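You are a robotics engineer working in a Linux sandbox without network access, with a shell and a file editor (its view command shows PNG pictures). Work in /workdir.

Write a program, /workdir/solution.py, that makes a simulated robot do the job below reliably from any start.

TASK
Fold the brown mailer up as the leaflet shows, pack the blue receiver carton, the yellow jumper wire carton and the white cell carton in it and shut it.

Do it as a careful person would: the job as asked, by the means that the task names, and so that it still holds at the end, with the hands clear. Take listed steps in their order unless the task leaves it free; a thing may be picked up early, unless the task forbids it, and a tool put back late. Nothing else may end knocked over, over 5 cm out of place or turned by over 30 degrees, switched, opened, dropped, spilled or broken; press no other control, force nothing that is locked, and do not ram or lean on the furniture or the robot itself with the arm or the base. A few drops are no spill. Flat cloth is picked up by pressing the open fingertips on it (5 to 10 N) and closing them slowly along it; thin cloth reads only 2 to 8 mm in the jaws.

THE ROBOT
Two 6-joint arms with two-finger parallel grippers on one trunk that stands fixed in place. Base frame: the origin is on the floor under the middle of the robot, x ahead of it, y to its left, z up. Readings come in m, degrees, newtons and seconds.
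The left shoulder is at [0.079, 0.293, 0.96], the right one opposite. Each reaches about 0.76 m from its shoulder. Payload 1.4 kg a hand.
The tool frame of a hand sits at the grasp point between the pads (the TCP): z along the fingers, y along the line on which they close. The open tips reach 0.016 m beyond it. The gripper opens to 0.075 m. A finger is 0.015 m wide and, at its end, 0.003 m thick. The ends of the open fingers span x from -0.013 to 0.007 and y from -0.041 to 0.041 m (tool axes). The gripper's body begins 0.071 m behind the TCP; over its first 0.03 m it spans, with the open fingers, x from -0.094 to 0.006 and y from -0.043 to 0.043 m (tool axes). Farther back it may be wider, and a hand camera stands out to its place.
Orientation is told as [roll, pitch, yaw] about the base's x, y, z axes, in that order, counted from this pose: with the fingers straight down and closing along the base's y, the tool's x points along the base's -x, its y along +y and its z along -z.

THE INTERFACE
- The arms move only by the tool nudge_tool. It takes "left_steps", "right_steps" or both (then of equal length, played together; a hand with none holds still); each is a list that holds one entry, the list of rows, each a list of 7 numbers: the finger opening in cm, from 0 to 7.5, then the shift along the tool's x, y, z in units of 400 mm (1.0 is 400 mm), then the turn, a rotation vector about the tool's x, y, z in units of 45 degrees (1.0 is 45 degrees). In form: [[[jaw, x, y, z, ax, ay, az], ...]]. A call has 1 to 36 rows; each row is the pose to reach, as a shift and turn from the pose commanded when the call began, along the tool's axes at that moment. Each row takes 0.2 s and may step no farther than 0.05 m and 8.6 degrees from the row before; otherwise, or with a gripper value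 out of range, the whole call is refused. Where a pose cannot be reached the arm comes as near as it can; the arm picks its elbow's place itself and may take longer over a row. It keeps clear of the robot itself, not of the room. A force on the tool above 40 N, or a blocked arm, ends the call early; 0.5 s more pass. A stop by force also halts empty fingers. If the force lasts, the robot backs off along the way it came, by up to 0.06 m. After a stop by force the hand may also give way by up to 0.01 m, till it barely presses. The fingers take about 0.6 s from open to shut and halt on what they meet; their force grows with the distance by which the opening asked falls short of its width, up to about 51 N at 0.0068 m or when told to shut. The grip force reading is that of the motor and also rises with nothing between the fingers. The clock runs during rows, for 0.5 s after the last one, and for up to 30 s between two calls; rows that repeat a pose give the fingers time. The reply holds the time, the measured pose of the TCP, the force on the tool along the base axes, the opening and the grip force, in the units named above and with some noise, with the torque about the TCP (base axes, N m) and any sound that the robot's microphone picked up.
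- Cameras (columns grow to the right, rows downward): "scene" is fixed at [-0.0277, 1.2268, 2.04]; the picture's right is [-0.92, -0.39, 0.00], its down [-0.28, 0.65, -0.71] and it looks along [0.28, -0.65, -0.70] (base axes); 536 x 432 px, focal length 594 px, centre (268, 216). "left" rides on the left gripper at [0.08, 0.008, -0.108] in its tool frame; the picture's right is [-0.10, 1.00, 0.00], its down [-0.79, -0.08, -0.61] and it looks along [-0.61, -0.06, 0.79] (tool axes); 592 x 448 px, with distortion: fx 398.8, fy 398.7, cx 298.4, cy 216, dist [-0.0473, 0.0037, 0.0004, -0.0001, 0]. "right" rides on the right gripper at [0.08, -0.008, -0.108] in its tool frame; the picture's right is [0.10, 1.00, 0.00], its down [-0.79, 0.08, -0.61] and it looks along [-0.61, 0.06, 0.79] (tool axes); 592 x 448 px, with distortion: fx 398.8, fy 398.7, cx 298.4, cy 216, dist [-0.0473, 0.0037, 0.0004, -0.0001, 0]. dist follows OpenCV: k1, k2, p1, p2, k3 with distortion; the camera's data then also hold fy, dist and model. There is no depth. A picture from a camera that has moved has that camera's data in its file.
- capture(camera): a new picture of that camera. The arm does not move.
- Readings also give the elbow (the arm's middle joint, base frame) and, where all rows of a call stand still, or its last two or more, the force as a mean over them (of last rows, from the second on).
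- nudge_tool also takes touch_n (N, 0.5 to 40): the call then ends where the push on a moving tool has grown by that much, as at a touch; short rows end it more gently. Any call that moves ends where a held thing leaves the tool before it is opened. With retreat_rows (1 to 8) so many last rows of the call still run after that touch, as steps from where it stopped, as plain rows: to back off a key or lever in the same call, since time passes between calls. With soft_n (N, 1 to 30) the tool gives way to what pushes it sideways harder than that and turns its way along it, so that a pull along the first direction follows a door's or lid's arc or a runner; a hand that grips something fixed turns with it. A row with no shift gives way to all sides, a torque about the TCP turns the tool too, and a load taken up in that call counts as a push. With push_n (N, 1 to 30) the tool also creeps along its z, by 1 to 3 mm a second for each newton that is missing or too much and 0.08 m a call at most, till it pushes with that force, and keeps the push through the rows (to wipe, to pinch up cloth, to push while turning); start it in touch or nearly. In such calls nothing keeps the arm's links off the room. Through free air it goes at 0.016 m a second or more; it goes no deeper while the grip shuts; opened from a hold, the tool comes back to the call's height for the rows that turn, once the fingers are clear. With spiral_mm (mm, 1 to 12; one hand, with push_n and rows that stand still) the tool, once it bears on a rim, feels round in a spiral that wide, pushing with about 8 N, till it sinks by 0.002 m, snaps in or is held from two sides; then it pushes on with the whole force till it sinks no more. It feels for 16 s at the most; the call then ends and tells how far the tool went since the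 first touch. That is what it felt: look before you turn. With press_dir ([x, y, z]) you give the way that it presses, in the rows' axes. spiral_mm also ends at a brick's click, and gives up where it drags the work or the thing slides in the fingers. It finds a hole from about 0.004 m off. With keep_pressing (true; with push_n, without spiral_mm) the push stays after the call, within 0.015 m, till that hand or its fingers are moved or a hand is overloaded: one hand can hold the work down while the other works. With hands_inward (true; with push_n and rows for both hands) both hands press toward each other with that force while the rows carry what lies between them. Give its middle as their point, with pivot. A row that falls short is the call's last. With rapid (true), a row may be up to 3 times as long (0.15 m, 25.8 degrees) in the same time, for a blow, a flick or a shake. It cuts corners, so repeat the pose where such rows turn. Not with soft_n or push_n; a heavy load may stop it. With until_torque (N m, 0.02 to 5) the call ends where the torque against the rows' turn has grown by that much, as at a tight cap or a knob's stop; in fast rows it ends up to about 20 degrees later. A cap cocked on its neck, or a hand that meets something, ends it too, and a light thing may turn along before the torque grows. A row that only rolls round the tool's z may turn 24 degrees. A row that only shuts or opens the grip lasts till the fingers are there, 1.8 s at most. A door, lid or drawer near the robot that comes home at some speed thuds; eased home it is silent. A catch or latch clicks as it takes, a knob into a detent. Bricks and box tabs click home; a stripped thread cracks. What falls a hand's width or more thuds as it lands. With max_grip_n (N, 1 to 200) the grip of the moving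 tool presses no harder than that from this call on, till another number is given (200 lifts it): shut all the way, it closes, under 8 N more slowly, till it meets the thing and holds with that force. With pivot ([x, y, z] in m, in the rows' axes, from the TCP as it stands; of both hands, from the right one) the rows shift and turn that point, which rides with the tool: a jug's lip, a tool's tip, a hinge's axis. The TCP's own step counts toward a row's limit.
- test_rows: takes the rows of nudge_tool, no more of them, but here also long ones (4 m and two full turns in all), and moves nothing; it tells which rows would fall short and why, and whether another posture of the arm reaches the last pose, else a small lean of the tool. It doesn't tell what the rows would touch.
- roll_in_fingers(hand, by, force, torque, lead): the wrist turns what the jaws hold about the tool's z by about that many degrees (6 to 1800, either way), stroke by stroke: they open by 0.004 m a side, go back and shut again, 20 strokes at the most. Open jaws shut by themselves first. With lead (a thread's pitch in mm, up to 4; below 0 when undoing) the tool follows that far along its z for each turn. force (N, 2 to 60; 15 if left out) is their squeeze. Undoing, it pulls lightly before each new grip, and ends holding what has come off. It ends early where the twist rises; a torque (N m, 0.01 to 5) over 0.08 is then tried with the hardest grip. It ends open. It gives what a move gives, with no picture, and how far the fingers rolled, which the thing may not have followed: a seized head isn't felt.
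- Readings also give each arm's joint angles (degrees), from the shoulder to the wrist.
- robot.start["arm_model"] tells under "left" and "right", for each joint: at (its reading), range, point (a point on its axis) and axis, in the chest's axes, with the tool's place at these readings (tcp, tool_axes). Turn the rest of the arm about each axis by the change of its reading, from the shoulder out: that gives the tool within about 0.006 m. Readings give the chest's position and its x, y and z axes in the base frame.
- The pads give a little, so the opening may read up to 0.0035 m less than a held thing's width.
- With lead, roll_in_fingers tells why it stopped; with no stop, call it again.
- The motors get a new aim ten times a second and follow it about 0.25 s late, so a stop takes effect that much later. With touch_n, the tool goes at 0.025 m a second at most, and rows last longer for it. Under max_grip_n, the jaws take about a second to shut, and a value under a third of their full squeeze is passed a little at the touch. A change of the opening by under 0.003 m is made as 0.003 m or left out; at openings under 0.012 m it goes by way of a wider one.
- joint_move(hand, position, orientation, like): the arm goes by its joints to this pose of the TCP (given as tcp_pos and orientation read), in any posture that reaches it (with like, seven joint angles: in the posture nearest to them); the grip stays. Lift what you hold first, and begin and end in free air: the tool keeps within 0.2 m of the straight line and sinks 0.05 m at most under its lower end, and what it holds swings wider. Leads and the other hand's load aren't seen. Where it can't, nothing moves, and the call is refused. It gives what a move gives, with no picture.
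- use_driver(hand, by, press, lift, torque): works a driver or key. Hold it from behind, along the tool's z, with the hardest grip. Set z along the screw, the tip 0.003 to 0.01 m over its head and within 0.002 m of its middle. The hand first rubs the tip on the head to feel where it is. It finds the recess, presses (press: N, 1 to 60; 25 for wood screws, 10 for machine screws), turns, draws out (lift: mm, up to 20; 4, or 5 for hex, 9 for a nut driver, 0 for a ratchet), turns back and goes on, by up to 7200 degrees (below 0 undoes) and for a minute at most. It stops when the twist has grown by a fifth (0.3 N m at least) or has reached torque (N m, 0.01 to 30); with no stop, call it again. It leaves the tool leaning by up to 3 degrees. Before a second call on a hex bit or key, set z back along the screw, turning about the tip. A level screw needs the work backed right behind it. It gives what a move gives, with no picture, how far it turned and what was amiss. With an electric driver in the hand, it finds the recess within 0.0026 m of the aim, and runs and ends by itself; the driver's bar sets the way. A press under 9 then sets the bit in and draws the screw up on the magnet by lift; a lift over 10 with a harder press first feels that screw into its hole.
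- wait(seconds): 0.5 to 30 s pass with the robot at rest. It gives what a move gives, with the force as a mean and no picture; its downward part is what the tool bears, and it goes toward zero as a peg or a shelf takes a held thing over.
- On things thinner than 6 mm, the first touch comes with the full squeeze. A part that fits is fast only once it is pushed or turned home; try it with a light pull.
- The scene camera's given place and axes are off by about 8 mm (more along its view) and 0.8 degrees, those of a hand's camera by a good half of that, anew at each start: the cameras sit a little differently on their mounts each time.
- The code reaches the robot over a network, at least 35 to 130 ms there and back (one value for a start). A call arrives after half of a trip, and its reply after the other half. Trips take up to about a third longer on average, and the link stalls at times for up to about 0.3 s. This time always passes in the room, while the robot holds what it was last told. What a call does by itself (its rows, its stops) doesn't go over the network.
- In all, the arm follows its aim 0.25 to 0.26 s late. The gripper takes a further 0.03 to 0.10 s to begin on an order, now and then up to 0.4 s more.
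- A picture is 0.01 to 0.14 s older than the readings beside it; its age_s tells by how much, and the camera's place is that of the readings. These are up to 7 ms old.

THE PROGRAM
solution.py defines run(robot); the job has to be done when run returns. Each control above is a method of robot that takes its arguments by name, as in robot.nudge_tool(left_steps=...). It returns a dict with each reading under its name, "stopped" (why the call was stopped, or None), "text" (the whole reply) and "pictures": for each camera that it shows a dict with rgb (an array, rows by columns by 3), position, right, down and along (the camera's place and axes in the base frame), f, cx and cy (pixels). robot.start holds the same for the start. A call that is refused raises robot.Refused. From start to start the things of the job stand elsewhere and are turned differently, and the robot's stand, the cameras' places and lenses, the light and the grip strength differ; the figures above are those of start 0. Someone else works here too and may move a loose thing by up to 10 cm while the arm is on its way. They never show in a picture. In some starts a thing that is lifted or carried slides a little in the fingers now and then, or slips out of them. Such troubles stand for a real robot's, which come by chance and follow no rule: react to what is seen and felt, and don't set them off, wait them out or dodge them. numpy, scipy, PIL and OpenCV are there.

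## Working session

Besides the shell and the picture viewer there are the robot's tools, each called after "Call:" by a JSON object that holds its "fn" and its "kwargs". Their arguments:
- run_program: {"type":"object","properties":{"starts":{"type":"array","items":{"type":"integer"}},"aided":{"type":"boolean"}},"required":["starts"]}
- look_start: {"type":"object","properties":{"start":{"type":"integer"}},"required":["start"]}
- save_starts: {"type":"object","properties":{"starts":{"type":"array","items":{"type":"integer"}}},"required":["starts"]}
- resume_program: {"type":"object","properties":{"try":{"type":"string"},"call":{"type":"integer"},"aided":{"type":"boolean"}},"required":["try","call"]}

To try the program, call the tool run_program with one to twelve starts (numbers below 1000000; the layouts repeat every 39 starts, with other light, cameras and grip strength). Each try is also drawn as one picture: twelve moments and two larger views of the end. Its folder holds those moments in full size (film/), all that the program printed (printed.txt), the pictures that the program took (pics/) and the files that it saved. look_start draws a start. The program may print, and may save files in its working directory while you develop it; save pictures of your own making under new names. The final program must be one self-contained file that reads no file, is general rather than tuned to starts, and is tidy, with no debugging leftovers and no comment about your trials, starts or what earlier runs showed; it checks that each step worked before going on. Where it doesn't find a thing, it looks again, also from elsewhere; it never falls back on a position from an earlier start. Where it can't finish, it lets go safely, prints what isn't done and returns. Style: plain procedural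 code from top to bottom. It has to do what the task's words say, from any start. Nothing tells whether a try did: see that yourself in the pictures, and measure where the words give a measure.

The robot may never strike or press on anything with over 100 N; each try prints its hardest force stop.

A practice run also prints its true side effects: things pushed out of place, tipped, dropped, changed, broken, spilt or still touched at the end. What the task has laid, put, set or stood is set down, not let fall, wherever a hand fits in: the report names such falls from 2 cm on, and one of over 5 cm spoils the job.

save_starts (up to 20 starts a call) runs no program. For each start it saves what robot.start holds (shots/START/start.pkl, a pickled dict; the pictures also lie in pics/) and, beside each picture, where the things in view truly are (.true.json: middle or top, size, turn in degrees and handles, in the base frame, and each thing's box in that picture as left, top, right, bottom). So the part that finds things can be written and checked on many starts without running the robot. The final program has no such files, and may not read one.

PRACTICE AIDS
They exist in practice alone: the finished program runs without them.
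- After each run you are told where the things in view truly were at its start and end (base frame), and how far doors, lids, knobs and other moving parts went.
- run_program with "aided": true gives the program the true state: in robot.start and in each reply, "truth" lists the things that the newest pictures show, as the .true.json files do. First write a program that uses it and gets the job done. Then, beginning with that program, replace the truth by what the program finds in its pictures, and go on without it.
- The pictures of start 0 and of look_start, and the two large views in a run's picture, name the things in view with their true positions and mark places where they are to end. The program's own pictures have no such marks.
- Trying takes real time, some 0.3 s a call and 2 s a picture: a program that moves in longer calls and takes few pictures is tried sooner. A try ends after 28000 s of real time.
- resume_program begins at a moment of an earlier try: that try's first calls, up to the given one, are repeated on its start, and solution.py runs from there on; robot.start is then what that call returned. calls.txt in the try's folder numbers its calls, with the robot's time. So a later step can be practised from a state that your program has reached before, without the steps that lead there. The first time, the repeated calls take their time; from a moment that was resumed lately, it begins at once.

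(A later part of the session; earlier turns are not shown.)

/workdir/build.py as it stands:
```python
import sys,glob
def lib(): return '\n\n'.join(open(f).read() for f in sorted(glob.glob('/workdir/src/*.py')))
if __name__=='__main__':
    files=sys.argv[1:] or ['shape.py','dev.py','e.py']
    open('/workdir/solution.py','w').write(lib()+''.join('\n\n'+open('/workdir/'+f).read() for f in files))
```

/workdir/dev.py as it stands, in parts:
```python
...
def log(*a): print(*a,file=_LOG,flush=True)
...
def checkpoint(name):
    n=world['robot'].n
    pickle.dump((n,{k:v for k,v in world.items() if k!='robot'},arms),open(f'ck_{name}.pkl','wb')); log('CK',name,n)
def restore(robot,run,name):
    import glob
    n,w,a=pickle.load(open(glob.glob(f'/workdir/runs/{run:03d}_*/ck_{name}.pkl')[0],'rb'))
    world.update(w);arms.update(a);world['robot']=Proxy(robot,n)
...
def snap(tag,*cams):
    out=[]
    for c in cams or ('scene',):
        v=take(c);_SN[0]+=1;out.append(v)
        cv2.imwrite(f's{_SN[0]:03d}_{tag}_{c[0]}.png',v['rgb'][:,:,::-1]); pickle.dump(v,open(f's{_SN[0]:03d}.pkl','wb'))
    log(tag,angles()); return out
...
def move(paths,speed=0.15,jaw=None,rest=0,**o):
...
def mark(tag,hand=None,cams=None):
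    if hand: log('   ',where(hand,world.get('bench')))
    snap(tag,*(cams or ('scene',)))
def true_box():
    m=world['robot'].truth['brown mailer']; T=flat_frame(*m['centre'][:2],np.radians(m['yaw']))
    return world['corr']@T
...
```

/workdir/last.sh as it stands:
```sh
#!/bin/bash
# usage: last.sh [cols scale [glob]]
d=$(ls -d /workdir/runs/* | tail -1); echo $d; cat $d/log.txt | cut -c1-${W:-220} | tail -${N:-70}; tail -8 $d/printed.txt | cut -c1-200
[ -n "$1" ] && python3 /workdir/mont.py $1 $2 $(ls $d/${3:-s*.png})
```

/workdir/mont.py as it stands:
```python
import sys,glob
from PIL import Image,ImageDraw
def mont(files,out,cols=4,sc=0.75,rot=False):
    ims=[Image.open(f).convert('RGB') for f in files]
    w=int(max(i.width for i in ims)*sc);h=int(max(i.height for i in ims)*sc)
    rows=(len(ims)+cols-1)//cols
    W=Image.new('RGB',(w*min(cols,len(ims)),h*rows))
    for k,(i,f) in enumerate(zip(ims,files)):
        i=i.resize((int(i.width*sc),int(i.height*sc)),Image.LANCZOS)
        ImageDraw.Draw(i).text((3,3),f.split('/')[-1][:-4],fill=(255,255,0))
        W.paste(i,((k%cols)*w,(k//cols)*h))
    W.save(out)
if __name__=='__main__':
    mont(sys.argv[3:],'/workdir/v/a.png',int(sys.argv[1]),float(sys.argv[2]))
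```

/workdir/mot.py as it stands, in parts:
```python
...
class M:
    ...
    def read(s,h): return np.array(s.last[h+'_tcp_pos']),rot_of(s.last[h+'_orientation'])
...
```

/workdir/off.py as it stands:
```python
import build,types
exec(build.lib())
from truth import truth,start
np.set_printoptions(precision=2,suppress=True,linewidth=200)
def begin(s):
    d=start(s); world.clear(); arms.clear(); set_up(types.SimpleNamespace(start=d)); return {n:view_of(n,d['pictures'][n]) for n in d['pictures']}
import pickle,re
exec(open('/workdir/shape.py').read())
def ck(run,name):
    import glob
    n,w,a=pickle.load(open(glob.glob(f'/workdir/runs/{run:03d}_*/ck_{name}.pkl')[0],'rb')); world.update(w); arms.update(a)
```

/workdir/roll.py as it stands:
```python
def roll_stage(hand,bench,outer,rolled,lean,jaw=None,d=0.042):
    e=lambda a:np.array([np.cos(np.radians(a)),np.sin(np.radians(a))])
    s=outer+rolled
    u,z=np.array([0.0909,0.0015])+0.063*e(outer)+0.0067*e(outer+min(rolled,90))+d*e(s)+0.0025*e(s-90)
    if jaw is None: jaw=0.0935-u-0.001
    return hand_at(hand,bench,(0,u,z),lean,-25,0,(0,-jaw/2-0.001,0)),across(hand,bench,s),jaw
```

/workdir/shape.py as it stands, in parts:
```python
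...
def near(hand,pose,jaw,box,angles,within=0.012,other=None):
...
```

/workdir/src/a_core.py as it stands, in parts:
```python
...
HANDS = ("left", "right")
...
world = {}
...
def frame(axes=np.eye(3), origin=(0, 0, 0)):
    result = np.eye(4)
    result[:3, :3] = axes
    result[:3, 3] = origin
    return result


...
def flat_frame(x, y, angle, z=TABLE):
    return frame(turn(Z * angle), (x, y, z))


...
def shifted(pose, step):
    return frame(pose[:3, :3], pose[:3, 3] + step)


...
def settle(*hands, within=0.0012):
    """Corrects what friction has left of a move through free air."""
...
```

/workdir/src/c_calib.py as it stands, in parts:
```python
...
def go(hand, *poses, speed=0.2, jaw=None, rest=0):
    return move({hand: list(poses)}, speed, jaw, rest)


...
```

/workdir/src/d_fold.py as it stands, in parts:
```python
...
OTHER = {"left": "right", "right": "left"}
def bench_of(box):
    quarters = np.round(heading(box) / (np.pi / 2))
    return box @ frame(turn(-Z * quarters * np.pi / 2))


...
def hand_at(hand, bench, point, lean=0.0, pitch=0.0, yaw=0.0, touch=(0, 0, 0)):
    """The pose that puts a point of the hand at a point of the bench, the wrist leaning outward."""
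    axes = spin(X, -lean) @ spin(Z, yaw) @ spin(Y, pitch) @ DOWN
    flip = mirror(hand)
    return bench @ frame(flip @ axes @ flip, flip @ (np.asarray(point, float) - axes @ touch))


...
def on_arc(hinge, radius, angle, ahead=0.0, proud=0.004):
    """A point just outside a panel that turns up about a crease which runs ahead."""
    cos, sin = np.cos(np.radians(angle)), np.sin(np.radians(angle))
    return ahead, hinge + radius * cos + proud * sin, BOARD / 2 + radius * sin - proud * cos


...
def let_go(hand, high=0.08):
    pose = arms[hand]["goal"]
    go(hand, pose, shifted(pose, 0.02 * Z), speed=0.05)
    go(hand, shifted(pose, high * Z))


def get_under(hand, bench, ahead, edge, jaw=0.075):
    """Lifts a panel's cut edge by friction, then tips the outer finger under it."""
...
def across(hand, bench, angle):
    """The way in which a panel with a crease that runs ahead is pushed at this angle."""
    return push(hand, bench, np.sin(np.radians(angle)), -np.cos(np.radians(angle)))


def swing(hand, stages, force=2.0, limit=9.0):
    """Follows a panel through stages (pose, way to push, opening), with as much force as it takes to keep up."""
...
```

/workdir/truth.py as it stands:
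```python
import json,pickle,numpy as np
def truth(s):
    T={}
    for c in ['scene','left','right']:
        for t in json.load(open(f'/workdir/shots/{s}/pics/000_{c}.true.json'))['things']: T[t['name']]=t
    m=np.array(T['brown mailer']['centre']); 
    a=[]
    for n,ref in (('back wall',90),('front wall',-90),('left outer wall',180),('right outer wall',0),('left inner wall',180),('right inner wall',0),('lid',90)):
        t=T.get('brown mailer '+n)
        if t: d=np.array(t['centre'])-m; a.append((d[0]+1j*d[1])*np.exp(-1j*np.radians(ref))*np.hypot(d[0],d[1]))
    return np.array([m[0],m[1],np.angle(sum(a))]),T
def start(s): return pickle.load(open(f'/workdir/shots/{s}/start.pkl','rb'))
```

View /workdir/v/a.png

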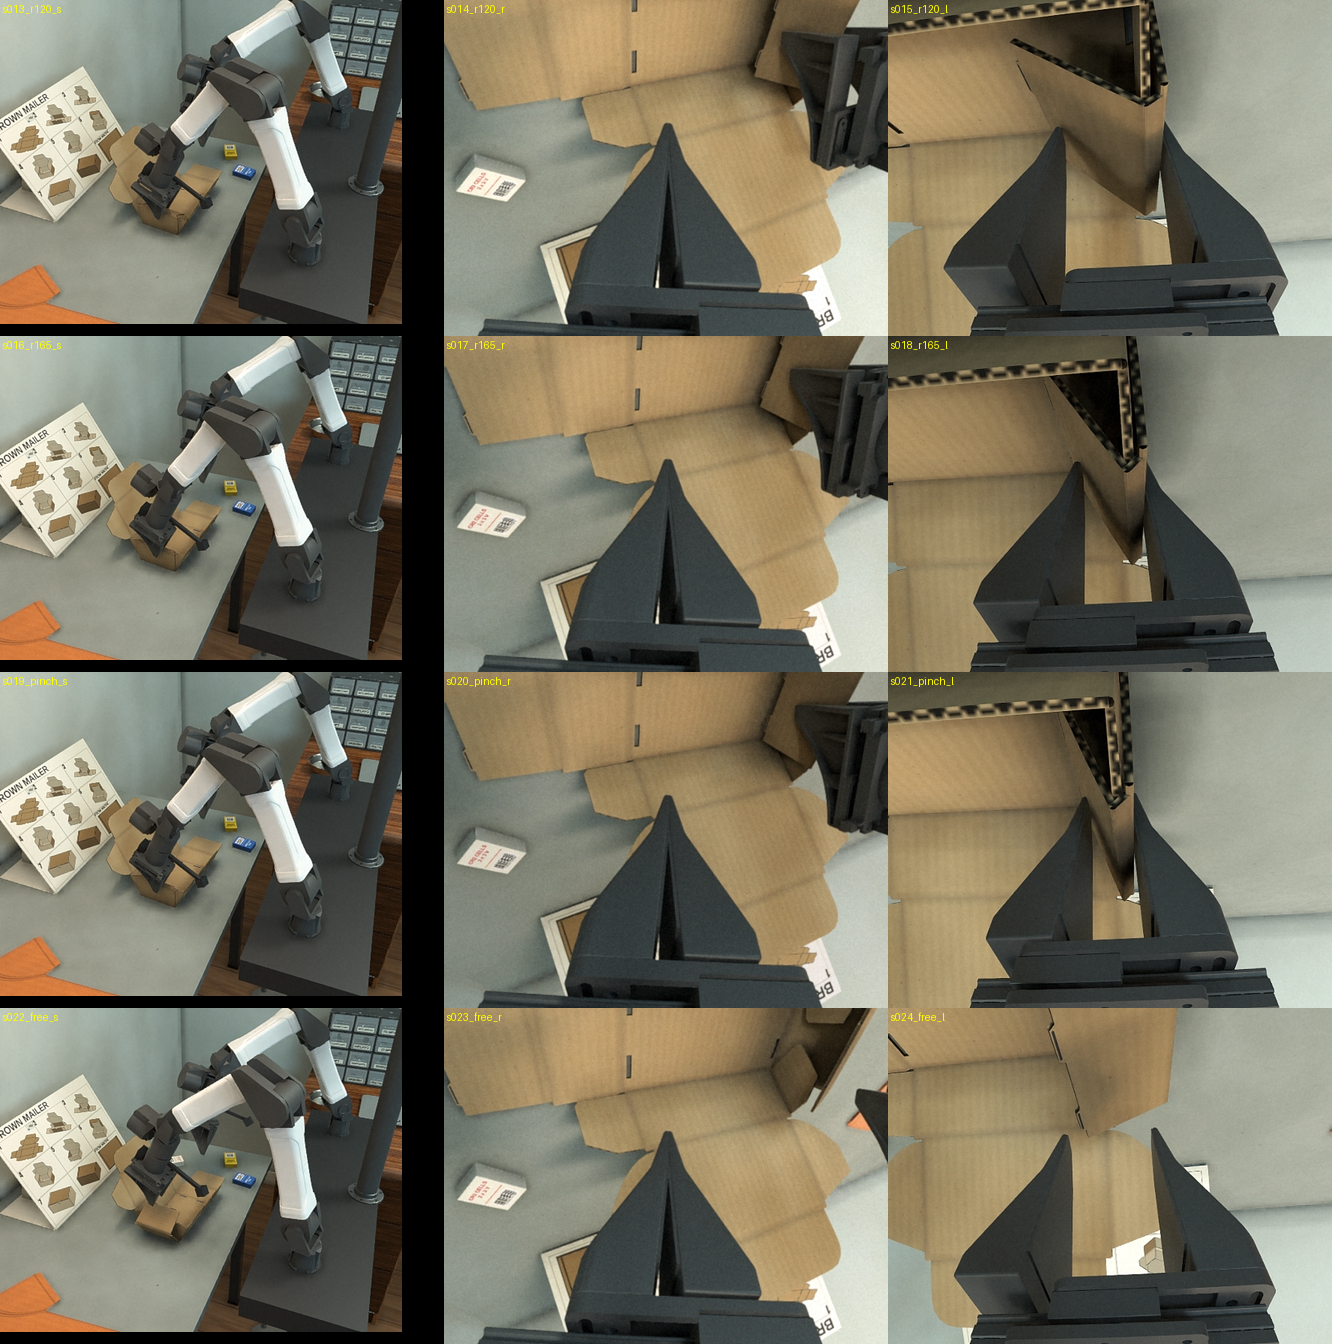

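```bash
cd /workdir && cat > e.py <<'EOF'
def run(robot):
    restore(robot,35,'ears'); snap('x'); bench=world['bench']=bench_of(true_box()); hand='left'
    def F(a,r=0.048):
        c,s=np.cos(np.radians(a)),np.sin(np.radians(a))
        return hand_at(hand,bench,(-0.054-r*c-0.002*s,0.055,0.0015+r*s),30,-42,0,(-0.005,0,0))
    go(hand,shifted(F(45),0.07*Z),jaw=0.0); go(hand,F(45),speed=0.08)
    way=lambda a:bench[:3,:3]@(np.sin(np.radians(a)),0,np.cos(np.radians(a)))
    swing(hand,[(F(a),way(a),0) for a in (60,70,80,88,94)],1,5); mark('front',hand,('scene','left'))
    go(hand,F(75),F(55),speed=0.04); mark('let',hand)
    swing(hand,[(F(a),way(a),0) for a in (70,80,88,94)],1,5); mark('front',hand)
    world['robot'].wait(seconds=25)
    go(hand,F(75),F(55),speed=0.04); mark('let',hand)
    go(hand,shifted(F(50),0.07*Z))
    def L(a,r=0.135):
        c,s=np.cos(np.radians(a)),np.sin(np.radians(a))
        return hand_at(hand,bench,(0.054+r*c+0.002*s,0.095,0.0015+r*s),60,0,0,(0.006,0,0))
    go(hand,hand_at(hand,bench,(0.0,0.2,0.12),50,-10),shifted(L(52),bench[:3,1]*0.08),L(52))
    way=lambda a:bench[:3,:3]@(-np.sin(np.radians(a)),0,np.cos(np.radians(a)))
    swing(hand,[(L(a),way(a),0) for a in (60,70,80,88,94)],0.5,3); mark('back',hand,('scene','left'))
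    go(hand,L(80),L(62),speed=0.04); mark('let',hand)
    go(hand,shifted(L(62),bench[:3,1]*0.08)); checkpoint('upright')
EOF
python3 build.py
```

```text
(no output)
```

Call:
{"fn": "resume_program", "kwargs": {"try": "035_start2", "call": 177, "aided": true}}

```text
start 2: the program ran to its end; ended at 404 s after 32 calls; force stops 0; side effects: spares box is still touched; picture: runs/038_start2/film.png
truly, at the start (base frame, m): brown mailer middle [0.432, 0.118, 0.741], turned -93.0 degrees; blue receiver carton middle [0.301, -0.089, 0.748], turned 82.0 degrees; brown mailer inside top [0.436, 0.118, 0.743], turned -93.0 degrees; yellow jumper wire carton middle [0.376, -0.183, 0.748], turned 23.0 degrees; white cell carton middle [0.542, -0.108, 0.749], turned 130.0 degrees; brown mailer front wall middle [0.347, 0.122, 0.741], turned to 0.0 degrees (shut 90.0, open 0.0); brown mailer right inner wall middle [0.423, -0.073, 0.741], turned to 0.0 degrees (shut 90.0, open 0.0); brown mailer left front ear middle [0.354, 0.233, 0.741], turned to -0.0 degrees (shut 90.0, open 0.0); brown mailer right front ear middle [0.343, 0.011, 0.741], turned to -0.0 degrees (shut 90.0, open 0.0); brown mailer right wall top middle [0.424, -0.039, 0.741], turned to 0.0 degrees (shut 90.0, open 0.0); brown mailer left outer wall middle [0.438, 0.24, 0.741], turned to -0.0 degrees (shut 90.0, open 0.0); brown mailer right outer wall middle [0.426, -0.004, 0.741], turned to -0.0 degrees (shut 90.0, open 0.0); brown mailer left wall top middle [0.44, 0.275, 0.741], turned to 0.0 degrees (shut 90.0, open 0.0); brown mailer back wall middle [0.518, 0.114, 0.741], turned to -0.0 degrees (shut 90.0, open 0.0); brown mailer left inner wall middle [0.442, 0.309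, 0.741], turned to 0.0 degrees (shut 90.0, open 0.0); brown mailer right back ear middle [0.511, 0.003, 0.741], turned to 0.0 degrees (shut 90.0, open 0.0)
truly, at the end (base frame, m): brown mailer middle [0.444, 0.133, 0.741], turned -103.0 degrees; blue receiver carton middle [0.301, -0.089, 0.748], turned 82.0 degrees; yellow jumper wire carton middle [0.376, -0.183, 0.748], turned 23.0 degrees; brown mailer front wall middle [0.388, 0.146, 0.772], turned to 82.6 degrees (shut 90.0, open 0.0); brown mailer back wall middle [0.502, 0.119, 0.773], turned to 79.9 degrees (shut 90.0, open 0.0); brown mailer right front ear middle [0.362, 0.038, 0.771], turned to -0.9 degrees (shut 90.0, open 0.0); brown mailer right outer wall middle [0.416, 0.014, 0.742], turned to 0.1 degrees (shut 90.0, open 0.0); brown mailer right back ear middle [0.477, 0.011, 0.771], turned to -0.8 degrees (shut 90.0, open 0.0); brown mailer left lid wing middle [0.53, 0.216, 0.857], turned to 23.7 degrees (shut 90.0, open 0.0); brown mailer left front ear middle [0.431, 0.222, 0.774], turned to 98.1 degrees (shut 90.0, open 0.0); brown mailer right wall top middle [0.408, -0.02, 0.742], turned to -0.0 degrees (shut 90.0, open 0.0); brown mailer left inner wall middle [0.489, 0.319, 0.742], turned to -0.0 degrees (shut 90.0, open 0.0); brown mailer left back ear middle [0.5, 0.212, 0.775], turned to 83.7 degrees (shut 90.0, open 0.0); brown mailer lid middle [0.515, 0.116, 0.855], turned to 1.4 degrees (shut 90.0, open 0.0); brown mailer left wall top middle [0.481, 0.286, 0.742], turned to 0.4 degrees (shut 90.0, open 0.0); brown mailer right lid wing middle [0.491, 0.016, 0.856], turned to 0.1 degrees (shut 90.0, open 0.0)
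truly, parts that move: brown mailer front wall turns from 90 (shut) to 0 (open) degrees: 0 at the start, 0 to 92.6 on the way, 82.6 at the end; brown mailer right inner wall turns from 90 (shut) to 0 (open) degrees: 0 at the start, 0 to 0 on the way, -0 at the end; brown mailer left front ear turns from 90 (shut) to 0 (open) degrees: -0 at the start, -0 to 98.3 on the way, 98.1 at the end; brown mailer right front ear turns from 90 (shut) to 0 (open) degrees: -0 at the start, -1 to -0 on the way, -0.9 at the end; brown mailer right wall top turns from 90 (shut) to 0 (open) degrees: 0 at the start, 0 to 0 on the way, -0 at the end; brown mailer left outer wall turns from 90 (shut) to 0 (open) degrees: -0 at the start, -0 to 0.1 on the way, 0 at the end; brown mailer right outer wall turns from 90 (shut) to 0 (open) degrees: -0 at the start, -0 to 0.2 on the way, 0.1 at the end; brown mailer left wall top turns from 90 (shut) to 0 (open) degrees: 0 at the start, 0 to 0.5 on the way, 0.4 at the end
```

```bash
cd /workdir && ./last.sh
```

```text
/workdir/runs/038_start2
x bw=64 fw=67 lbe=84 lfe=98 rbe=-1 rfe=-1 | [0.435, 0.141, 0.741] -95.0 t0
    f=1.0 lag=-15.9 [-71.  54.  51.] [-83.  53.  40.]
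    f=0.0 lag=-5.9 [-72.  54.  49.] [-76.  53.  44.]
    f=0.0 lag=-1.6 [-67.  54.  47.] [-68.  53.  46.]
    f=0.0 lag=3.9 [-65.  54.  42.] [-61.  53.  47.]
    f=0.4 lag=6.7 [-64.  54.  40.] [-56.  53.  46.]
    l at [-63.6  54.3  40. ] goal [-56.4  53.3  46.5] dq [ 0.3  0.8 -1.8  0.1  1.   0.6] F [-6.3, 1.4, 2.4]
front bw=64 fw=93 lbe=84 lfe=98 rbe=-1 rfe=-1 | [0.435, 0.141, 0.741] -95.0 t0
    l at [-90.   53.9  32.7] goal [-86.9  53.3  37.9] dq [-0.3  0.4  1.  -1.8 -1.  -1.4] F [0.3, -0.5, 4.0]
let bw=64 fw=83 lbe=84 lfe=98 rbe=-1 rfe=-1 | [0.435, 0.141, 0.741] -95.0 t0
    f=1.0 lag=-13.5 [-64.  55.  51.] [-76.  53.  44.]
    f=0.0 lag=-3.6 [-65.  54.  47.] [-68.  53.  46.]
    f=0.0 lag=3.5 [-65.  54.  42.] [-61.  53.  47.]
    f=0.3 lag=6.7 [-64.  54.  39.] [-56.  53.  46.]
    l at [-63.6  54.1  38.9] goal [-56.4  53.3  46.5] dq [ 0.3  0.4 -1.7  0.3  1.   0.7] F [-6.3, 0.8, 2.6]
front bw=64 fw=93 lbe=84 lfe=98 rbe=-1 rfe=-1 | [0.435, 0.141, 0.741] -95.0 t0
    l at [-91.7  54.2  34. ] goal [-86.9  53.3  37.9] dq [-0.3  1.3  0.8 -2.6 -1.  -1. ] F [0.5, -2.1, 3.9]
let bw=64 fw=83 lbe=84 lfe=98 rbe=-1 rfe=-1 | [0.435, 0.141, 0.741] -96.0 t0
    f=0.5 lag=6.0 [133. 101. 113.] [129.  95. 118.]
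    f=1.7 lag=18.9 [123. 101. 115.] [108.  95. 128.]
    f=3.0 lag=13.0 [ 96.  98. 121.] [ 85.  95. 134.]
    f=3.0 lag=6.9 [ 73.  98. 123.] [ 67.  95. 136.]
    f=3.0 lag=0.5 [ 54.  99. 122.] [ 53.  95. 136.]
    l at [ 54.   99.3 122.2] goal [ 52.6  95.  136.2] dq [ 0.  -2.2  0.8  3.1  1.1 -0.8] F [7.9, 2.0, -1.6]
back bw=88 fw=83 lbe=84 lfe=98 llwg=50 ld=1 rbe=-1 rfe=-1 tf=1 | [0.444, 0.133, 0.741] -103.0 t0
    l at [132.5  97.7 113.1] goal [125.1  95.  120.7] dq [ 0.3  3.  -5.1  9.3 -1.2  1.1] F [-7.7, -3.1, -1.7]
let bw=80 fw=83 lbe=84 lfe=98 llwg=24 ld=1 rbe=-1 rfe=-1 | [0.444, 0.133, 0.741] -103.0 t0
CK upright 209
```

```bash
cd /workdir && cat roll.py > e.py && cat >> e.py <<'EOF'
def run(robot):
    restore(robot,38,'upright'); snap('x'); bench=world['bench']=bench_of(true_box()); hand='left'
    go(hand,hand_at(hand,bench,(0,0.2,0.10),5))
    get_under(hand,bench,0,0.2203,0.04)
    def at(angle, out=0.0): return hand_at(hand, bench, on_arc(0.0909, 0.116 + out, angle, 0, 0.0015), 48, -20, 0, (0, 0.02, 0))
    go(hand,*[(at(a),1.0*across(hand,bench,a)) for a in np.linspace(10,88,12)],speed=0.08,rest=2); mark('raised',hand,('scene','right'))
    go(hand,*[at(a) for a in np.linspace(88,35,6)],at(35,0.04),speed=0.1); mark('let',hand,('scene','right'))
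    first=roll_stage(hand,bench,30,0,55,0)[0]
    go(hand,first@frame(origin=(0,0,-0.04)),jaw=0.0,rest=3); go(hand,first,speed=0.08); checkpoint('roll')
    S=lambda *a:roll_stage(hand,bench,*a)
    f=swing(hand,[S(45,0,55,0),S(60,0,48,0),S(75,0,40,0),S(88,0,35,0)],1,6); mark('90',hand,('scene','right'))
    f=swing(hand,[S(88,15,30,0.015),S(86,30,25,0.02),S(84,45,20,0.025),S(84,60,18,0.03)],f,6); mark('r60',hand,('scene','right'))
    let_go('right',0.04); go('right',hand_at('right',bench,(-0.03,0.12,0.14),25,-10))
    f=swing(hand,[S(88,75,10,0.04),S(90,90,0),S(90,105,0),S(90,120,0)],f,6); mark('r120',hand,('scene','right','left'))
    f=swing(hand,[S(90,135,0),S(90,150,0),S(90,165,0)],f,6); mark('r165',hand,('scene','right','left'))
    move({hand:[S(90,180,0)[0]]},jaw=0.0,rest=4,max_grip_n=200); log(world['reply']['left_grip_width']); mark('pinch',hand,('scene','right','left'))
    go(hand,S(90,180,0)[0],jaw=0.04,rest=3); go(hand,shifted(S(90,180,0)[0],0.09*Z)); mark('free',hand,('scene','right','left')); checkpoint('side')
EOF
python3 build.py
```

```text
(no output)
```

Call:
{"fn": "resume_program", "kwargs": {"try": "038_start2", "call": 209, "aided": true}}

```text
start 2: the program ran to its end; ended at 465 s after 60 calls; force stops 0; side effects: spares box left inner is still touched; picture: runs/039_start2/film.png
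truly, at the start (base frame, m): brown mailer middle [0.432, 0.118, 0.741], turned -93.0 degrees; blue receiver carton middle [0.301, -0.089, 0.748], turned 82.0 degrees; brown mailer inside top [0.436, 0.118, 0.743], turned -93.0 degrees; yellow jumper wire carton middle [0.376, -0.183, 0.748], turned 23.0 degrees; white cell carton middle [0.542, -0.108, 0.749], turned 130.0 degrees; brown mailer front wall middle [0.347, 0.122, 0.741], turned to 0.0 degrees (shut 90.0, open 0.0); brown mailer right inner wall middle [0.423, -0.073, 0.741], turned to 0.0 degrees (shut 90.0, open 0.0); brown mailer left front ear middle [0.354, 0.233, 0.741], turned to -0.0 degrees (shut 90.0, open 0.0); brown mailer right front ear middle [0.343, 0.011, 0.741], turned to -0.0 degrees (shut 90.0, open 0.0); brown mailer right wall top middle [0.424, -0.039, 0.741], turned to 0.0 degrees (shut 90.0, open 0.0); brown mailer left outer wall middle [0.438, 0.24, 0.741], turned to -0.0 degrees (shut 90.0, open 0.0); brown mailer right outer wall middle [0.426, -0.004, 0.741], turned to -0.0 degrees (shut 90.0, open 0.0); brown mailer left wall top middle [0.44, 0.275, 0.741], turned to 0.0 degrees (shut 90.0, open 0.0); brown mailer back wall middle [0.518, 0.114, 0.741], turned to -0.0 degrees (shut 90.0, open 0.0); brown mailer left inner wall middle [0.442, 0.309, 0.741], turned to 0.0 degrees (shut 90.0, open 0.0); brown mailer right back ear middle [0.511, 0.003, 0.741], turned to 0.0 degrees (shut 90.0, open 0.0)
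truly, at the end (base frame, m): brown mailer middle [0.432, 0.048, 0.741], turned -96.0 degrees; blue receiver carton middle [0.301, -0.089, 0.748], turned 82.0 degrees; brown mailer inside top [0.436, 0.048, 0.743], turned -96.0 degrees; yellow jumper wire carton middle [0.374, -0.211, 0.748], turned 18.0 degrees; white cell carton middle [0.542, -0.108, 0.749], turned 130.0 degrees; brown mailer left inner wall middle [0.448, 0.186, 0.829], turned to 1.5 degrees (shut 90.0, open 0.0); brown mailer left wall top middle [0.446, 0.175, 0.797], turned to 14.1 degrees (shut 90.0, open 0.0); brown mailer left lid wing middle [0.518, 0.14, 0.855], turned to 20.9 degrees (shut 90.0, open 0.0); brown mailer left outer wall middle [0.444, 0.156, 0.768], turned to 55.6 degrees (shut 90.0, open 0.0); brown mailer left back ear middle [0.481, 0.133, 0.777], turned to 83.9 degrees (shut 90.0, open 0.0); brown mailer lid middle [0.515, 0.039, 0.853], turned to 0.9 degrees (shut 90.0, open 0.0); brown mailer front wall middle [0.374, 0.055, 0.772], turned to 82.4 degrees (shut 90.0, open 0.0); brown mailer left front ear middle [0.407, 0.136, 0.774], turned to 98.1 degrees (shut 90.0, open 0.0); brown mailer right lid wing middle [0.503, -0.063, 0.853], turned to 0.1 degrees (shut 90.0, open 0.0); brown mailer tuck flap middle [0.534, 0.037, 0.931], turned to 0.9 degrees (shut 90.0, open 0.0); brown mailer right front ear middle [0.361, -0.056, 0.771], turned to -0.9 degrees (shut 90.0, open 0.0)
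truly, parts that move: brown mailer front wall turns from 90 (shut) to 0 (open) degrees: 0 at the start, 0 to 92.6 on the way, 82.4 at the end; brown mailer right inner wall turns from 90 (shut) to 0 (open) degrees: 0 at the start, 0 to 0 on the way, -0 at the end; brown mailer left front ear turns from 90 (shut) to 0 (open) degrees: -0 at the start, -0 to 106 on the way, 98.1 at the end; brown mailer right front ear turns from 90 (shut) to 0 (open) degrees: -0 at the start, -1 to -0 on the way, -0.9 at the end; brown mailer right wall top turns from 90 (shut) to 0 (open) degrees: 0 at the start, 0 to 0 on the way, -0 at the end; brown mailer left outer wall turns from 90 (shut) to 0 (open) degrees: -0 at the start, -0 to 92.1 on the way, 55.6 at the end; brown mailer right outer wall turns from 90 (shut) to 0 (open) degrees: -0 at the start, -0 to 0.2 on the way, 0.1 at the end; brown mailer left wall top turns from 90 (shut) to 0 (open) degrees: 0 at the start, 0 to 29.7 on the way, 14.1 at the end
```

```bash
cd /workdir && ./last.sh 4 0.55 's*_{r120,r165,pinch,free}_l.png' | grep -v '  f='; d=$(ls -d runs/* | tail -1); python3 mont.py 4 0.55 $d/s*_{r120,r165,pinch,free}_l.png
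```

```text
/workdir/runs/039_start2
x bw=80 fw=83 lbe=84 lfe=98 llwg=24 ld=1 rbe=-1 rfe=-1 | [0.444, 0.133, 0.741] -103.0 t0
    l at [ -6.9 198.5   6.9] goal [ -7.7 201.4   2.9] dq [ 1.5 -1.2  1.6  0.1 -4.1  1.4] F [7.6, 5.1, -0.5]
touch bw=80 fw=83 lbe=84 lfe=98 ld=1 rbe=-1 rfe=-1 | [0.444, 0.133, 0.741] -103.0 t0
    l at [ -7.6 198.   15.9] goal [ -7.7 200.4  18.9] dq [ 1.6 -1.8 -0.8  3.7 -4.1  1.5] F [1.1, 4.1, -3.2]
up bw=80 fw=83 lbe=84 lfe=98 liw=1 low=3 lwt=1 ld=1 rbe=-1 rfe=-1 | [0.445, 0.133, 0.741] -103.0 t0
    l at [  5.3 200.7  29.9] goal [ -4.8 192.5  30.5] dq [ 0.4  1.9 -1.2  4.3 -1.  -0.7] F [-7.6, -4.0, 1.2]
under bw=80 fw=83 lbe=84 lfe=98 liw=2 low=5 lwt=3 ld=1 rbe=-1 rfe=-1 | [0.444, 0.133, 0.741] -103.0 t0
    l at [  0.5  82.1 131.5] goal [  0.   83.1 132.2] dq [ 0.4 -2.1  1.2 -1.1  0.7  1. ] F [6.4, 4.1, -0.8]
raised bw=79 fw=83 lbe=87 lfe=98 liw=6 llwg=24 low=82 lwt=7 ld=1 rbe=-1 rfe=-1 | [0.444, 0.133, 0.741] -103.0 t0
    l at [  6.7 210.3 106.4] goal [ -0.  206.2 104.6] dq [-0.2  1.8 -1.1  3.1  1.1 -1.5] F [-8.0, -6.3, -0.2]
let bw=79 fw=83 lbe=84 lfe=98 liw=1 llwg=24 low=82 lwt=1 ld=1 rbe=-1 rfe=-1 | [0.444, 0.133, 0.741] -103.0 t0
CK roll 232
    l at [  0.7  99.7 113.4] goal [  0.   98.1 112.5] dq [ 0.4 -1.9  1.5 -1.9  0.7  0.9] F [5.8, 3.7, -1.2]
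90 bw=78 fw=83 lbe=88 lfe=98 liw=3 llwg=24 low=83 lwt=4 rbe=-1 rfe=-1 | [0.444, 0.133, 0.741] -103.0 t0
    l at [ 1.7 77.7 92.8] goal [ 0.  74.8 89.9] dq [ 0.7  1.2  1.4 -0.9  0.3  1. ] F [1.7, 3.4, 5.3]
r60 bw=78 fw=82 lbe=100 lfe=106 liw=13 llwg=24 low=92 lwt=28 ld=1 rbe=-1 rfe=-1 | [0.444, 0.133, 0.741] -103.0 t0
    l at [ 4.2 71.4 49.4] goal [ 0.  70.5 45.7] dq [-0.3  1.6  1.5 -1.4 -0.3 -1.2] F [-0.2, -0.2, 5.3]
r120 bw=77 fw=82 lbe=84 lfe=98 liw=6 llwg=24 low=70 lwt=22 ld=1 rbe=-1 rfe=-1 tf=1 | [0.433, 0.05, 0.743] -97.0 t1
    l at [-1.1 82.7 24.5] goal [ 0.  82.7 24.6] dq [-0.4  1.4  0.9 -1.6 -1.3 -1. ] F [0.3, -1.3, 3.4]
r165 fw=82 lbe=84 lfe=98 liw=2 llwg=21 low=67 lwt=15 ld=1 rfe=-1 tf=1 | [0.434, 0.05, 0.741] -97.0 t0
0.0
    l at [-0.8 87.5 22.7] goal [ 0.  88.1 22.5] dq [-0.3  1.4  1.  -1.8 -1.1 -0.9] F [-0.8, -1.4, 3.0]
pinch fw=82 lbe=84 lfe=98 liw=2 llwg=21 low=63 lwt=15 ld=1 rfe=-1 tf=1 | [0.434, 0.05, 0.741] -97.0 t0
    l at [ 10.3  89.5 119.4] goal [  0.   88.1 112.5] dq [-0.  -1.2 -1.2  3.4 -1.  -0.5] F [0.3, -0.6, -3.4]
free fw=82 lbe=84 lfe=98 liw=2 llwg=21 low=56 lwt=14 ld=1 rfe=-1 tf=1 | [0.432, 0.048, 0.741] -96.0 t0
CK side 269ls: cannot access '/workdir/runs/039_start2/s*_{r120,r165,pinch,free}_l.png': No such file or directory
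Traceback (most recent call last):
  File "/workdir/mont.py", line 14, in <module>
    mont(sys.argv[3:],'/workdir/v/a.png',int(sys.argv[1]),float(sys.argv[2]))
    ~~~~^^^^^^^^^^^^^^^^^^^^^^^^^^^^^^^^^^^^^^^^^^^^^^^^^^^^^^^^^^^^^^^^^^^^^
  File "/workdir/mont.py", line 5, in mont
    w=int(max(i.width for i in ims)*sc);h=int(max(i.height for i in ims)*sc)
          ~~~^^^^^^^^^^^^^^^^^^^^^^
ValueError: max() iterable argument is empty
```

View /workdir/v/a.png

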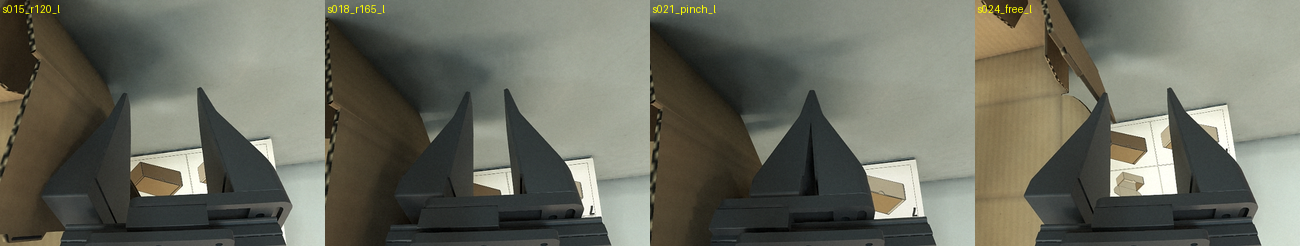

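```bash
cd /workdir && cat > o1.py <<'EOF'
from off import *
begin(2); ck(38,'upright'); exec(open('roll.py').read())
box=flat_frame(0.43,0.12,-np.pi/2); bench=bench_of(box)
for hand in HANDS:
    oh=OTHER[hand]; s='+' if hand=='right' else '-'
    H=hand_at(oh,bench,(-0.054,0.05,0.036),0,-30,-90)
    A={'front':90,'back':82,'front ear'+s:90,'back ear'+s:90}
    print(hand,'holder',near(oh,H,0.003,box,A))
    for o,r,l,j in [(45,0,55,0),(75,0,40,0),(90,0,35,0),(90,30,25,0.02),(90,60,18,0.03),(90,75,10,0.04),(90,90,0,None),(90,120,0,None),(90,150,0,None),(90,180,0,None)]:
        P,w,jaw=roll_stage(hand,bench,o,r,l,j)
        print(o,r,l,round(jaw*1000),near(hand,P,jaw,box,dict(A,**{'outer'+s:o,'top'+s:r/2,'inner'+s:r/2}),0.01,H))
EOF
python3 o1.py
```

```text
left holder front:-0(f-36)
45 0 55 0 inner-:-0(f--0)
75 0 40 0 inner-:-1(f-0)
90 0 35 0 inner-:-1(f-0)
90 30 25 20 inner-:-1(f-0)
90 60 18 30 inner-:-1(f-4)
90 75 10 40 outer-:6(f+-0) top-:-1(f+-0) inner-:-1(f-0) ARMS 35 f-/f-
90 90 0 50 outer-:1(f+-0) top-:2(f+-0) inner-:-1(f-0) ARMS 22 f-/f-
90 120 0 46 front ear-:5(f+-0) back ear-:8(f+4) outer-:1(f+-0) top-:2(f+20) inner-:-1(f-0) ARMS 30 f-/f-
90 150 0 31 front ear-:5(f+-0) back ear-:5(f+16) outer-:1(f+0) top-:2(f+36) inner-:-1(f-0) ARMS 41 body/f-
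90 180 0 11 front ear-:3(f-40) back ear-:3(f-20) outer-:1(f+0) top-:1(f-48) inner-:-0(f-48)
right holder front:-0(f+36)
45 0 55 0 inner+:-0(f+-0)
75 0 40 0 inner+:-1(f+0)
90 0 35 0 inner+:-1(f+0)
90 30 25 20 inner+:-1(f+0)
90 60 18 30 inner+:-1(f+4)
90 75 10 40 outer+:6(f--0) top+:-1(f--0) inner+:-1(f+0) ARMS 35 f+/f+
90 90 0 50 outer+:1(f--0) top+:2(f--0) inner+:-1(f+0) ARMS 22 f+/f+
90 120 0 46 front ear+:5(f--0) back ear+:8(f-4) outer+:1(f--0) top+:2(f-20) inner+:-1(f+0) ARMS 30 f+/f+
90 150 0 31 front ear+:5(f--0) back ear+:5(f-16) outer+:1(f--0) top+:2(f-36) inner+:-1(f+0) ARMS 36 m5/m5
90 180 0 11 front ear+:3(f+40) back ear+:3(f+20) outer+:1(f--0) top+:1(f+48) inner+:-0(f+48) ARMS 47 m5/m5
```

```bash
cd /workdir && cat roll.py > e.py && cat >> e.py <<'EOF'
def hold_front(hand,bench):
    H=hand_at(hand,bench,(-0.054,0.05,0.034),0,-30,-90)
    go(hand,hand_at(hand,bench,(-0.056,0.08,0.11),0,-30,-90),jaw=0.036,rest=1); go(hand,shifted(H,-0.003*bench[:3,0]),speed=0.08); settle(hand)
    move({hand:[H]},jaw=0.0,rest=5,max_grip_n=30); log('grip',world['reply'][hand+'_grip_width'],world['reply'][hand+'_grip_force'])
    go(hand,(H,-8*Z),rest=2)
def run(robot):
    restore(robot,38,'upright'); snap('x'); bench=world['bench']=bench_of(true_box()); hand='left'
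    let_go('right',0.11); hold_front('right',bench); mark('hold','right',('scene','right')); bench=world['bench']=bench_of(true_box())
    go(hand,hand_at(hand,bench,(0,0.2,0.10),5))
    get_under(hand,bench,0,0.2203,0.04)
    def at(angle, out=0.0): return hand_at(hand, bench, on_arc(0.0909, 0.116 + out, angle, 0, 0.0015), 48, -20, 0, (0, 0.02, 0))
    go(hand,*[(at(a),1.0*across(hand,bench,a)) for a in np.linspace(10,88,12)],speed=0.08,rest=2); mark('raised',hand,('scene','right'))
    go(hand,*[at(a) for a in np.linspace(88,35,6)],at(35,0.04),speed=0.1); mark('let',hand,('scene','right'))
    first=roll_stage(hand,bench,30,0,55,0)[0]
    go(hand,first@frame(origin=(0,0,-0.04)),jaw=0.0,rest=3); go(hand,first,speed=0.08); checkpoint('roll')
    S=lambda *a:roll_stage(hand,bench,*a)
    f=swing(hand,[S(45,0,55,0),S(60,0,48,0),S(75,0,40,0),S(90,0,35,0)],1,6); mark('90',hand,('scene','right'))
    f=swing(hand,[S(90,15,30,0.015),S(90,30,25,0.02),S(90,45,20,0.025),S(90,60,18,0.03)],f,6); mark('r60',hand,('scene','right'))
    f=swing(hand,[S(90,75,10,0.04),S(90,90,0),S(90,105,0),S(90,120,0)],f,6); mark('r120',hand,('scene','right','left'))
    f=swing(hand,[S(90,135,0),S(90,150,0),S(90,165,0)],f,6); mark('r165',hand,('scene','right','left')); checkpoint('r165')
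    move({hand:[S(90,180,0)[0]]},jaw=0.0,rest=4,max_grip_n=200); log(world['reply']['left_grip_width']); mark('pinch',hand,('scene','right','left')); checkpoint('pinch')
    go(hand,S(90,180,0)[0],jaw=0.04,rest=3); go(hand,shifted(S(90,180,0)[0],0.09*Z)); mark('free',hand,('scene','right','left')); checkpoint('side')
EOF
python3 build.py
```

```text
(no output)
```

Call:
{"fn": "resume_program", "kwargs": {"try": "038_start2", "call": 209, "aided": true}}

```text
start 2: the program ran to its end; ended at 477 s after 67 calls; force stops 0; side effects: spares box front is still touched; picture: runs/040_start2/film.png
truly, at the start (base frame, m): brown mailer middle [0.432, 0.118, 0.741], turned -93.0 degrees; blue receiver carton middle [0.301, -0.089, 0.748], turned 82.0 degrees; brown mailer inside top [0.436, 0.118, 0.743], turned -93.0 degrees; yellow jumper wire carton middle [0.376, -0.183, 0.748], turned 23.0 degrees; white cell carton middle [0.542, -0.108, 0.749], turned 130.0 degrees; brown mailer front wall middle [0.347, 0.122, 0.741], turned to 0.0 degrees (shut 90.0, open 0.0); brown mailer right inner wall middle [0.423, -0.073, 0.741], turned to 0.0 degrees (shut 90.0, open 0.0); brown mailer left front ear middle [0.354, 0.233, 0.741], turned to -0.0 degrees (shut 90.0, open 0.0); brown mailer right front ear middle [0.343, 0.011, 0.741], turned to -0.0 degrees (shut 90.0, open 0.0); brown mailer right wall top middle [0.424, -0.039, 0.741], turned to 0.0 degrees (shut 90.0, open 0.0); brown mailer left outer wall middle [0.438, 0.24, 0.741], turned to -0.0 degrees (shut 90.0, open 0.0); brown mailer right outer wall middle [0.426, -0.004, 0.741], turned to -0.0 degrees (shut 90.0, open 0.0); brown mailer left wall top middle [0.44, 0.275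, 0.741], turned to 0.0 degrees (shut 90.0, open 0.0); brown mailer back wall middle [0.518, 0.114, 0.741], turned to -0.0 degrees (shut 90.0, open 0.0); brown mailer left inner wall middle [0.442, 0.309, 0.741], turned to 0.0 degrees (shut 90.0, open 0.0); brown mailer right back ear middle [0.511, 0.003, 0.741], turned to 0.0 degrees (shut 90.0, open 0.0)
truly, at the end (base frame, m): brown mailer middle [0.443, 0.132, 0.741], turned -103.0 degrees; blue receiver carton middle [0.301, -0.089, 0.748], turned 82.0 degrees; brown mailer inside top [0.447, 0.131, 0.743], turned -103.0 degrees; yellow jumper wire carton middle [0.376, -0.183, 0.748], turned 23.0 degrees; white cell carton middle [0.542, -0.108, 0.749], turned 130.0 degrees; brown mailer right front ear middle [0.366, 0.036, 0.772], turned to -0.9 degrees (shut 90.0, open 0.0); brown mailer left inner wall middle [0.465, 0.231, 0.809], turned to 67.7 degrees (shut 90.0, open 0.0); brown mailer front wall middle [0.391, 0.144, 0.773], turned to 90.2 degrees (shut 90.0, open 0.0); brown mailer left lid wing middle [0.537, 0.215, 0.856], turned to 17.3 degrees (shut 90.0, open 0.0); brown mailer right outer wall middle [0.416, 0.013, 0.742], turned to 0.2 degrees (shut 90.0, open 0.0); brown mailer left wall top middle [0.472, 0.259, 0.794], turned to 39.4 degrees (shut 90.0, open 0.0); brown mailer left front ear middle [0.433, 0.223, 0.772], turned to 94.0 degrees (shut 90.0, open 0.0); brown mailer left back ear middle [0.5, 0.212, 0.776], turned to 83.9 degrees (shut 90.0, open 0.0); brown mailer left outer wall middle [0.467, 0.24, 0.766], turned to 51.3 degrees (shut 90.0, open 0.0); brown mailer lid middle [0.521, 0.115, 0.854], turned to -0.4 degrees (shut 90.0, open 0.0); brown mailer right back ear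 middle [0.478, 0.01, 0.771], turned to -0.8 degrees (shut 90.0, open 0.0)
truly, parts that move: brown mailer front wall turns from 90 (shut) to 0 (open) degrees: 0 at the start, 0 to 90.3 on the way, 90.2 at the end; brown mailer right inner wall turns from 90 (shut) to 0 (open) degrees: 0 at the start, 0 to 0 on the way, 0 at the end; brown mailer left front ear turns from 90 (shut) to 0 (open) degrees: -0 at the start, -0 to 98.2 on the way, 94 at the end; brown mailer right front ear turns from 90 (shut) to 0 (open) degrees: -0 at the start, -0.9 to -0 on the way, -0.9 at the end; brown mailer right wall top turns from 90 (shut) to 0 (open) degrees: 0 at the start, 0 to 0 on the way, 0 at the end; brown mailer left outer wall turns from 90 (shut) to 0 (open) degrees: -0 at the start, -0 to 90.6 on the way, 51.3 at the end; brown mailer right outer wall turns from 90 (shut) to 0 (open) degrees: -0 at the start, -0 to 0.2 on the way, 0.2 at the end; brown mailer left wall top turns from 90 (shut) to 0 (open) degrees: 0 at the start, 0 to 74 on the way, 39.4 at the end
```

```bash
cd /workdir && ./last.sh | grep -v '  f='; d=$(ls -d runs/* | tail -1); python3 mont.py 4 0.55 $d/s*_{r120,r165,pinch,free}_l.png $d/s*_{r120,r165,pinch,free}_r.png
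```

```text
/workdir/runs/040_start2
x bw=80 fw=83 lbe=84 lfe=98 llwg=24 ld=1 rbe=-1 rfe=-1 | [0.444, 0.133, 0.741] -103.0 t0
grip 0.0024 37.0
    r at [-56.5 -59.8  27.1] goal [-54. -50.  34.] dq [-0.2  4.7 -1.4  5.1  0.4 -0.3] F [-2.7, -1.6, 8.2]
hold bw=77 fw=90 lbe=84 lfe=98 llwg=24 rbe=-1 rfe=-1 | [0.443, 0.133, 0.741] -103.0 t0
    l at [ -6.5 197.9   7.1] goal [ -7.7 201.4   2.9] dq [ 1.4 -1.   1.4  0.4 -4.2  1.5] F [5.6, 5.0, -0.7]
touch bw=77 fw=90 lbe=84 lfe=98 llwg=24 ld=1 rbe=-1 rfe=-1 | [0.443, 0.133, 0.741] -103.0 t0
    l at [ -6.5 197.7  16.1] goal [ -7.7 200.4  18.9] dq [ 1.5 -2.1 -0.3  3.3 -4.2  1.6] F [0.7, 3.6, -3.5]
up bw=77 fw=90 lbe=84 lfe=98 liw=1 llwg=24 low=3 lwt=1 ld=1 rbe=-1 rfe=-1 | [0.443, 0.133, 0.741] -103.0 t0
    l at [  0.7 198.9  31.6] goal [ -4.8 192.5  30.5] dq [ 0.6  1.9 -1.3  3.  -1.  -0.8] F [-9.0, -4.1, 2.0]
under bw=77 fw=90 lbe=84 lfe=98 liw=2 llwg=24 low=6 lwt=3 ld=1 rbe=-1 rfe=-1 | [0.443, 0.132, 0.742] -103.0 t0
    l at [ -0.6  82.  132.3] goal [  0.   83.1 132.2] dq [ 0.5 -2.2  1.4 -1.8  0.8  1.3] F [8.2, 4.3, -0.4]
raised bw=77 fw=90 lbe=87 lfe=98 liw=6 llwg=24 low=81 lwt=7 ld=1 rbe=-1 rfe=-1 | [0.442, 0.132, 0.741] -103.0 t0
    l at [  6.  210.4 106.2] goal [ -0.  206.2 104.6] dq [-0.2  1.7 -1.1  2.9  1.1 -1.4] F [-9.5, -6.3, 0.4]
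let bw=77 fw=90 lbe=84 lfe=98 liw=1 llwg=24 low=40 lwt=1 ld=1 rbe=-1 rfe=-1 | [0.442, 0.132, 0.741] -103.0 t0
CK roll 242
    l at [ -0.4  95.  111.5] goal [ -0.   94.2 112.6] dq [ 0.6 -2.1  1.1 -1.4  0.9  1.1] F [7.0, 3.3, -1.1]
90 bw=76 fw=90 lbe=88 lfe=98 liw=3 llwg=24 low=85 lwt=4 ld=1 rbe=-1 rfe=-1 | [0.442, 0.132, 0.741] -103.0 t0
    l at [ 1.4 65.8 89.2] goal [-0.  65.2 86.1] dq [ 0.8  1.9  1.3 -1.   1.6  1. ] F [0.9, 1.0, 4.3]
r60 bw=76 fw=90 lbe=93 lfe=98 liw=14 llwg=24 low=91 lwt=43 ld=1 rbe=-1 rfe=-1 | [0.443, 0.132, 0.741] -103.0 t0
    l at [ 1.5 72.9 63.9] goal [ 0.  70.5 45.7] dq [-1.   4.8  2.7 -3.   1.  -1.7] F [-5.1, -2.5, 20.7]
r120 bw=77 fw=90 lbe=88 lfe=98 liw=28 llwg=24 low=85 lwt=74 ld=1 rfe=-1 | [0.443, 0.132, 0.741] -103.0 t0
    l at [ 1.2 88.4 59.6] goal [-0.  82.7 24.6] dq [-2.   6.8  3.2 -7.5  2.9 -2.5] F [-10.5, -5.2, 31.7]
r165 bw=77 fw=90 lbe=88 lfe=98 liw=58 llwg=24 low=84 lwt=59 ld=1 rfe=-1 | [0.443, 0.132, 0.741] -103.0 t0
CK r165 267
0.006
    l at [ 1.7 86.6 59.7] goal [ 0.  88.1 22.5] dq [-0.2  6.8  2.9 -8.2 -0.8 -1.5] F [-10.9, 1.2, 30.7]
pinch bw=78 fw=90 lbe=90 lfe=91 liw=124 llwg=24 low=90 lwt=36 ld=1 rfe=-1 | [0.443, 0.132, 0.741] -103.0 t0
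CK pinch 271
    l at [  9.7  81.8 120.9] goal [  0.   88.1 112.5] dq [-0.3 -1.1 -1.   2.8  0.9 -0.8] F [-0.6, -0.2, -2.5]
free fw=90 lbe=84 lfe=94 liw=68 llwg=17 low=51 lwt=39 rbe=-1 rfe=-1 | [0.443, 0.132, 0.741] -103.0 t0
CK side 276
```

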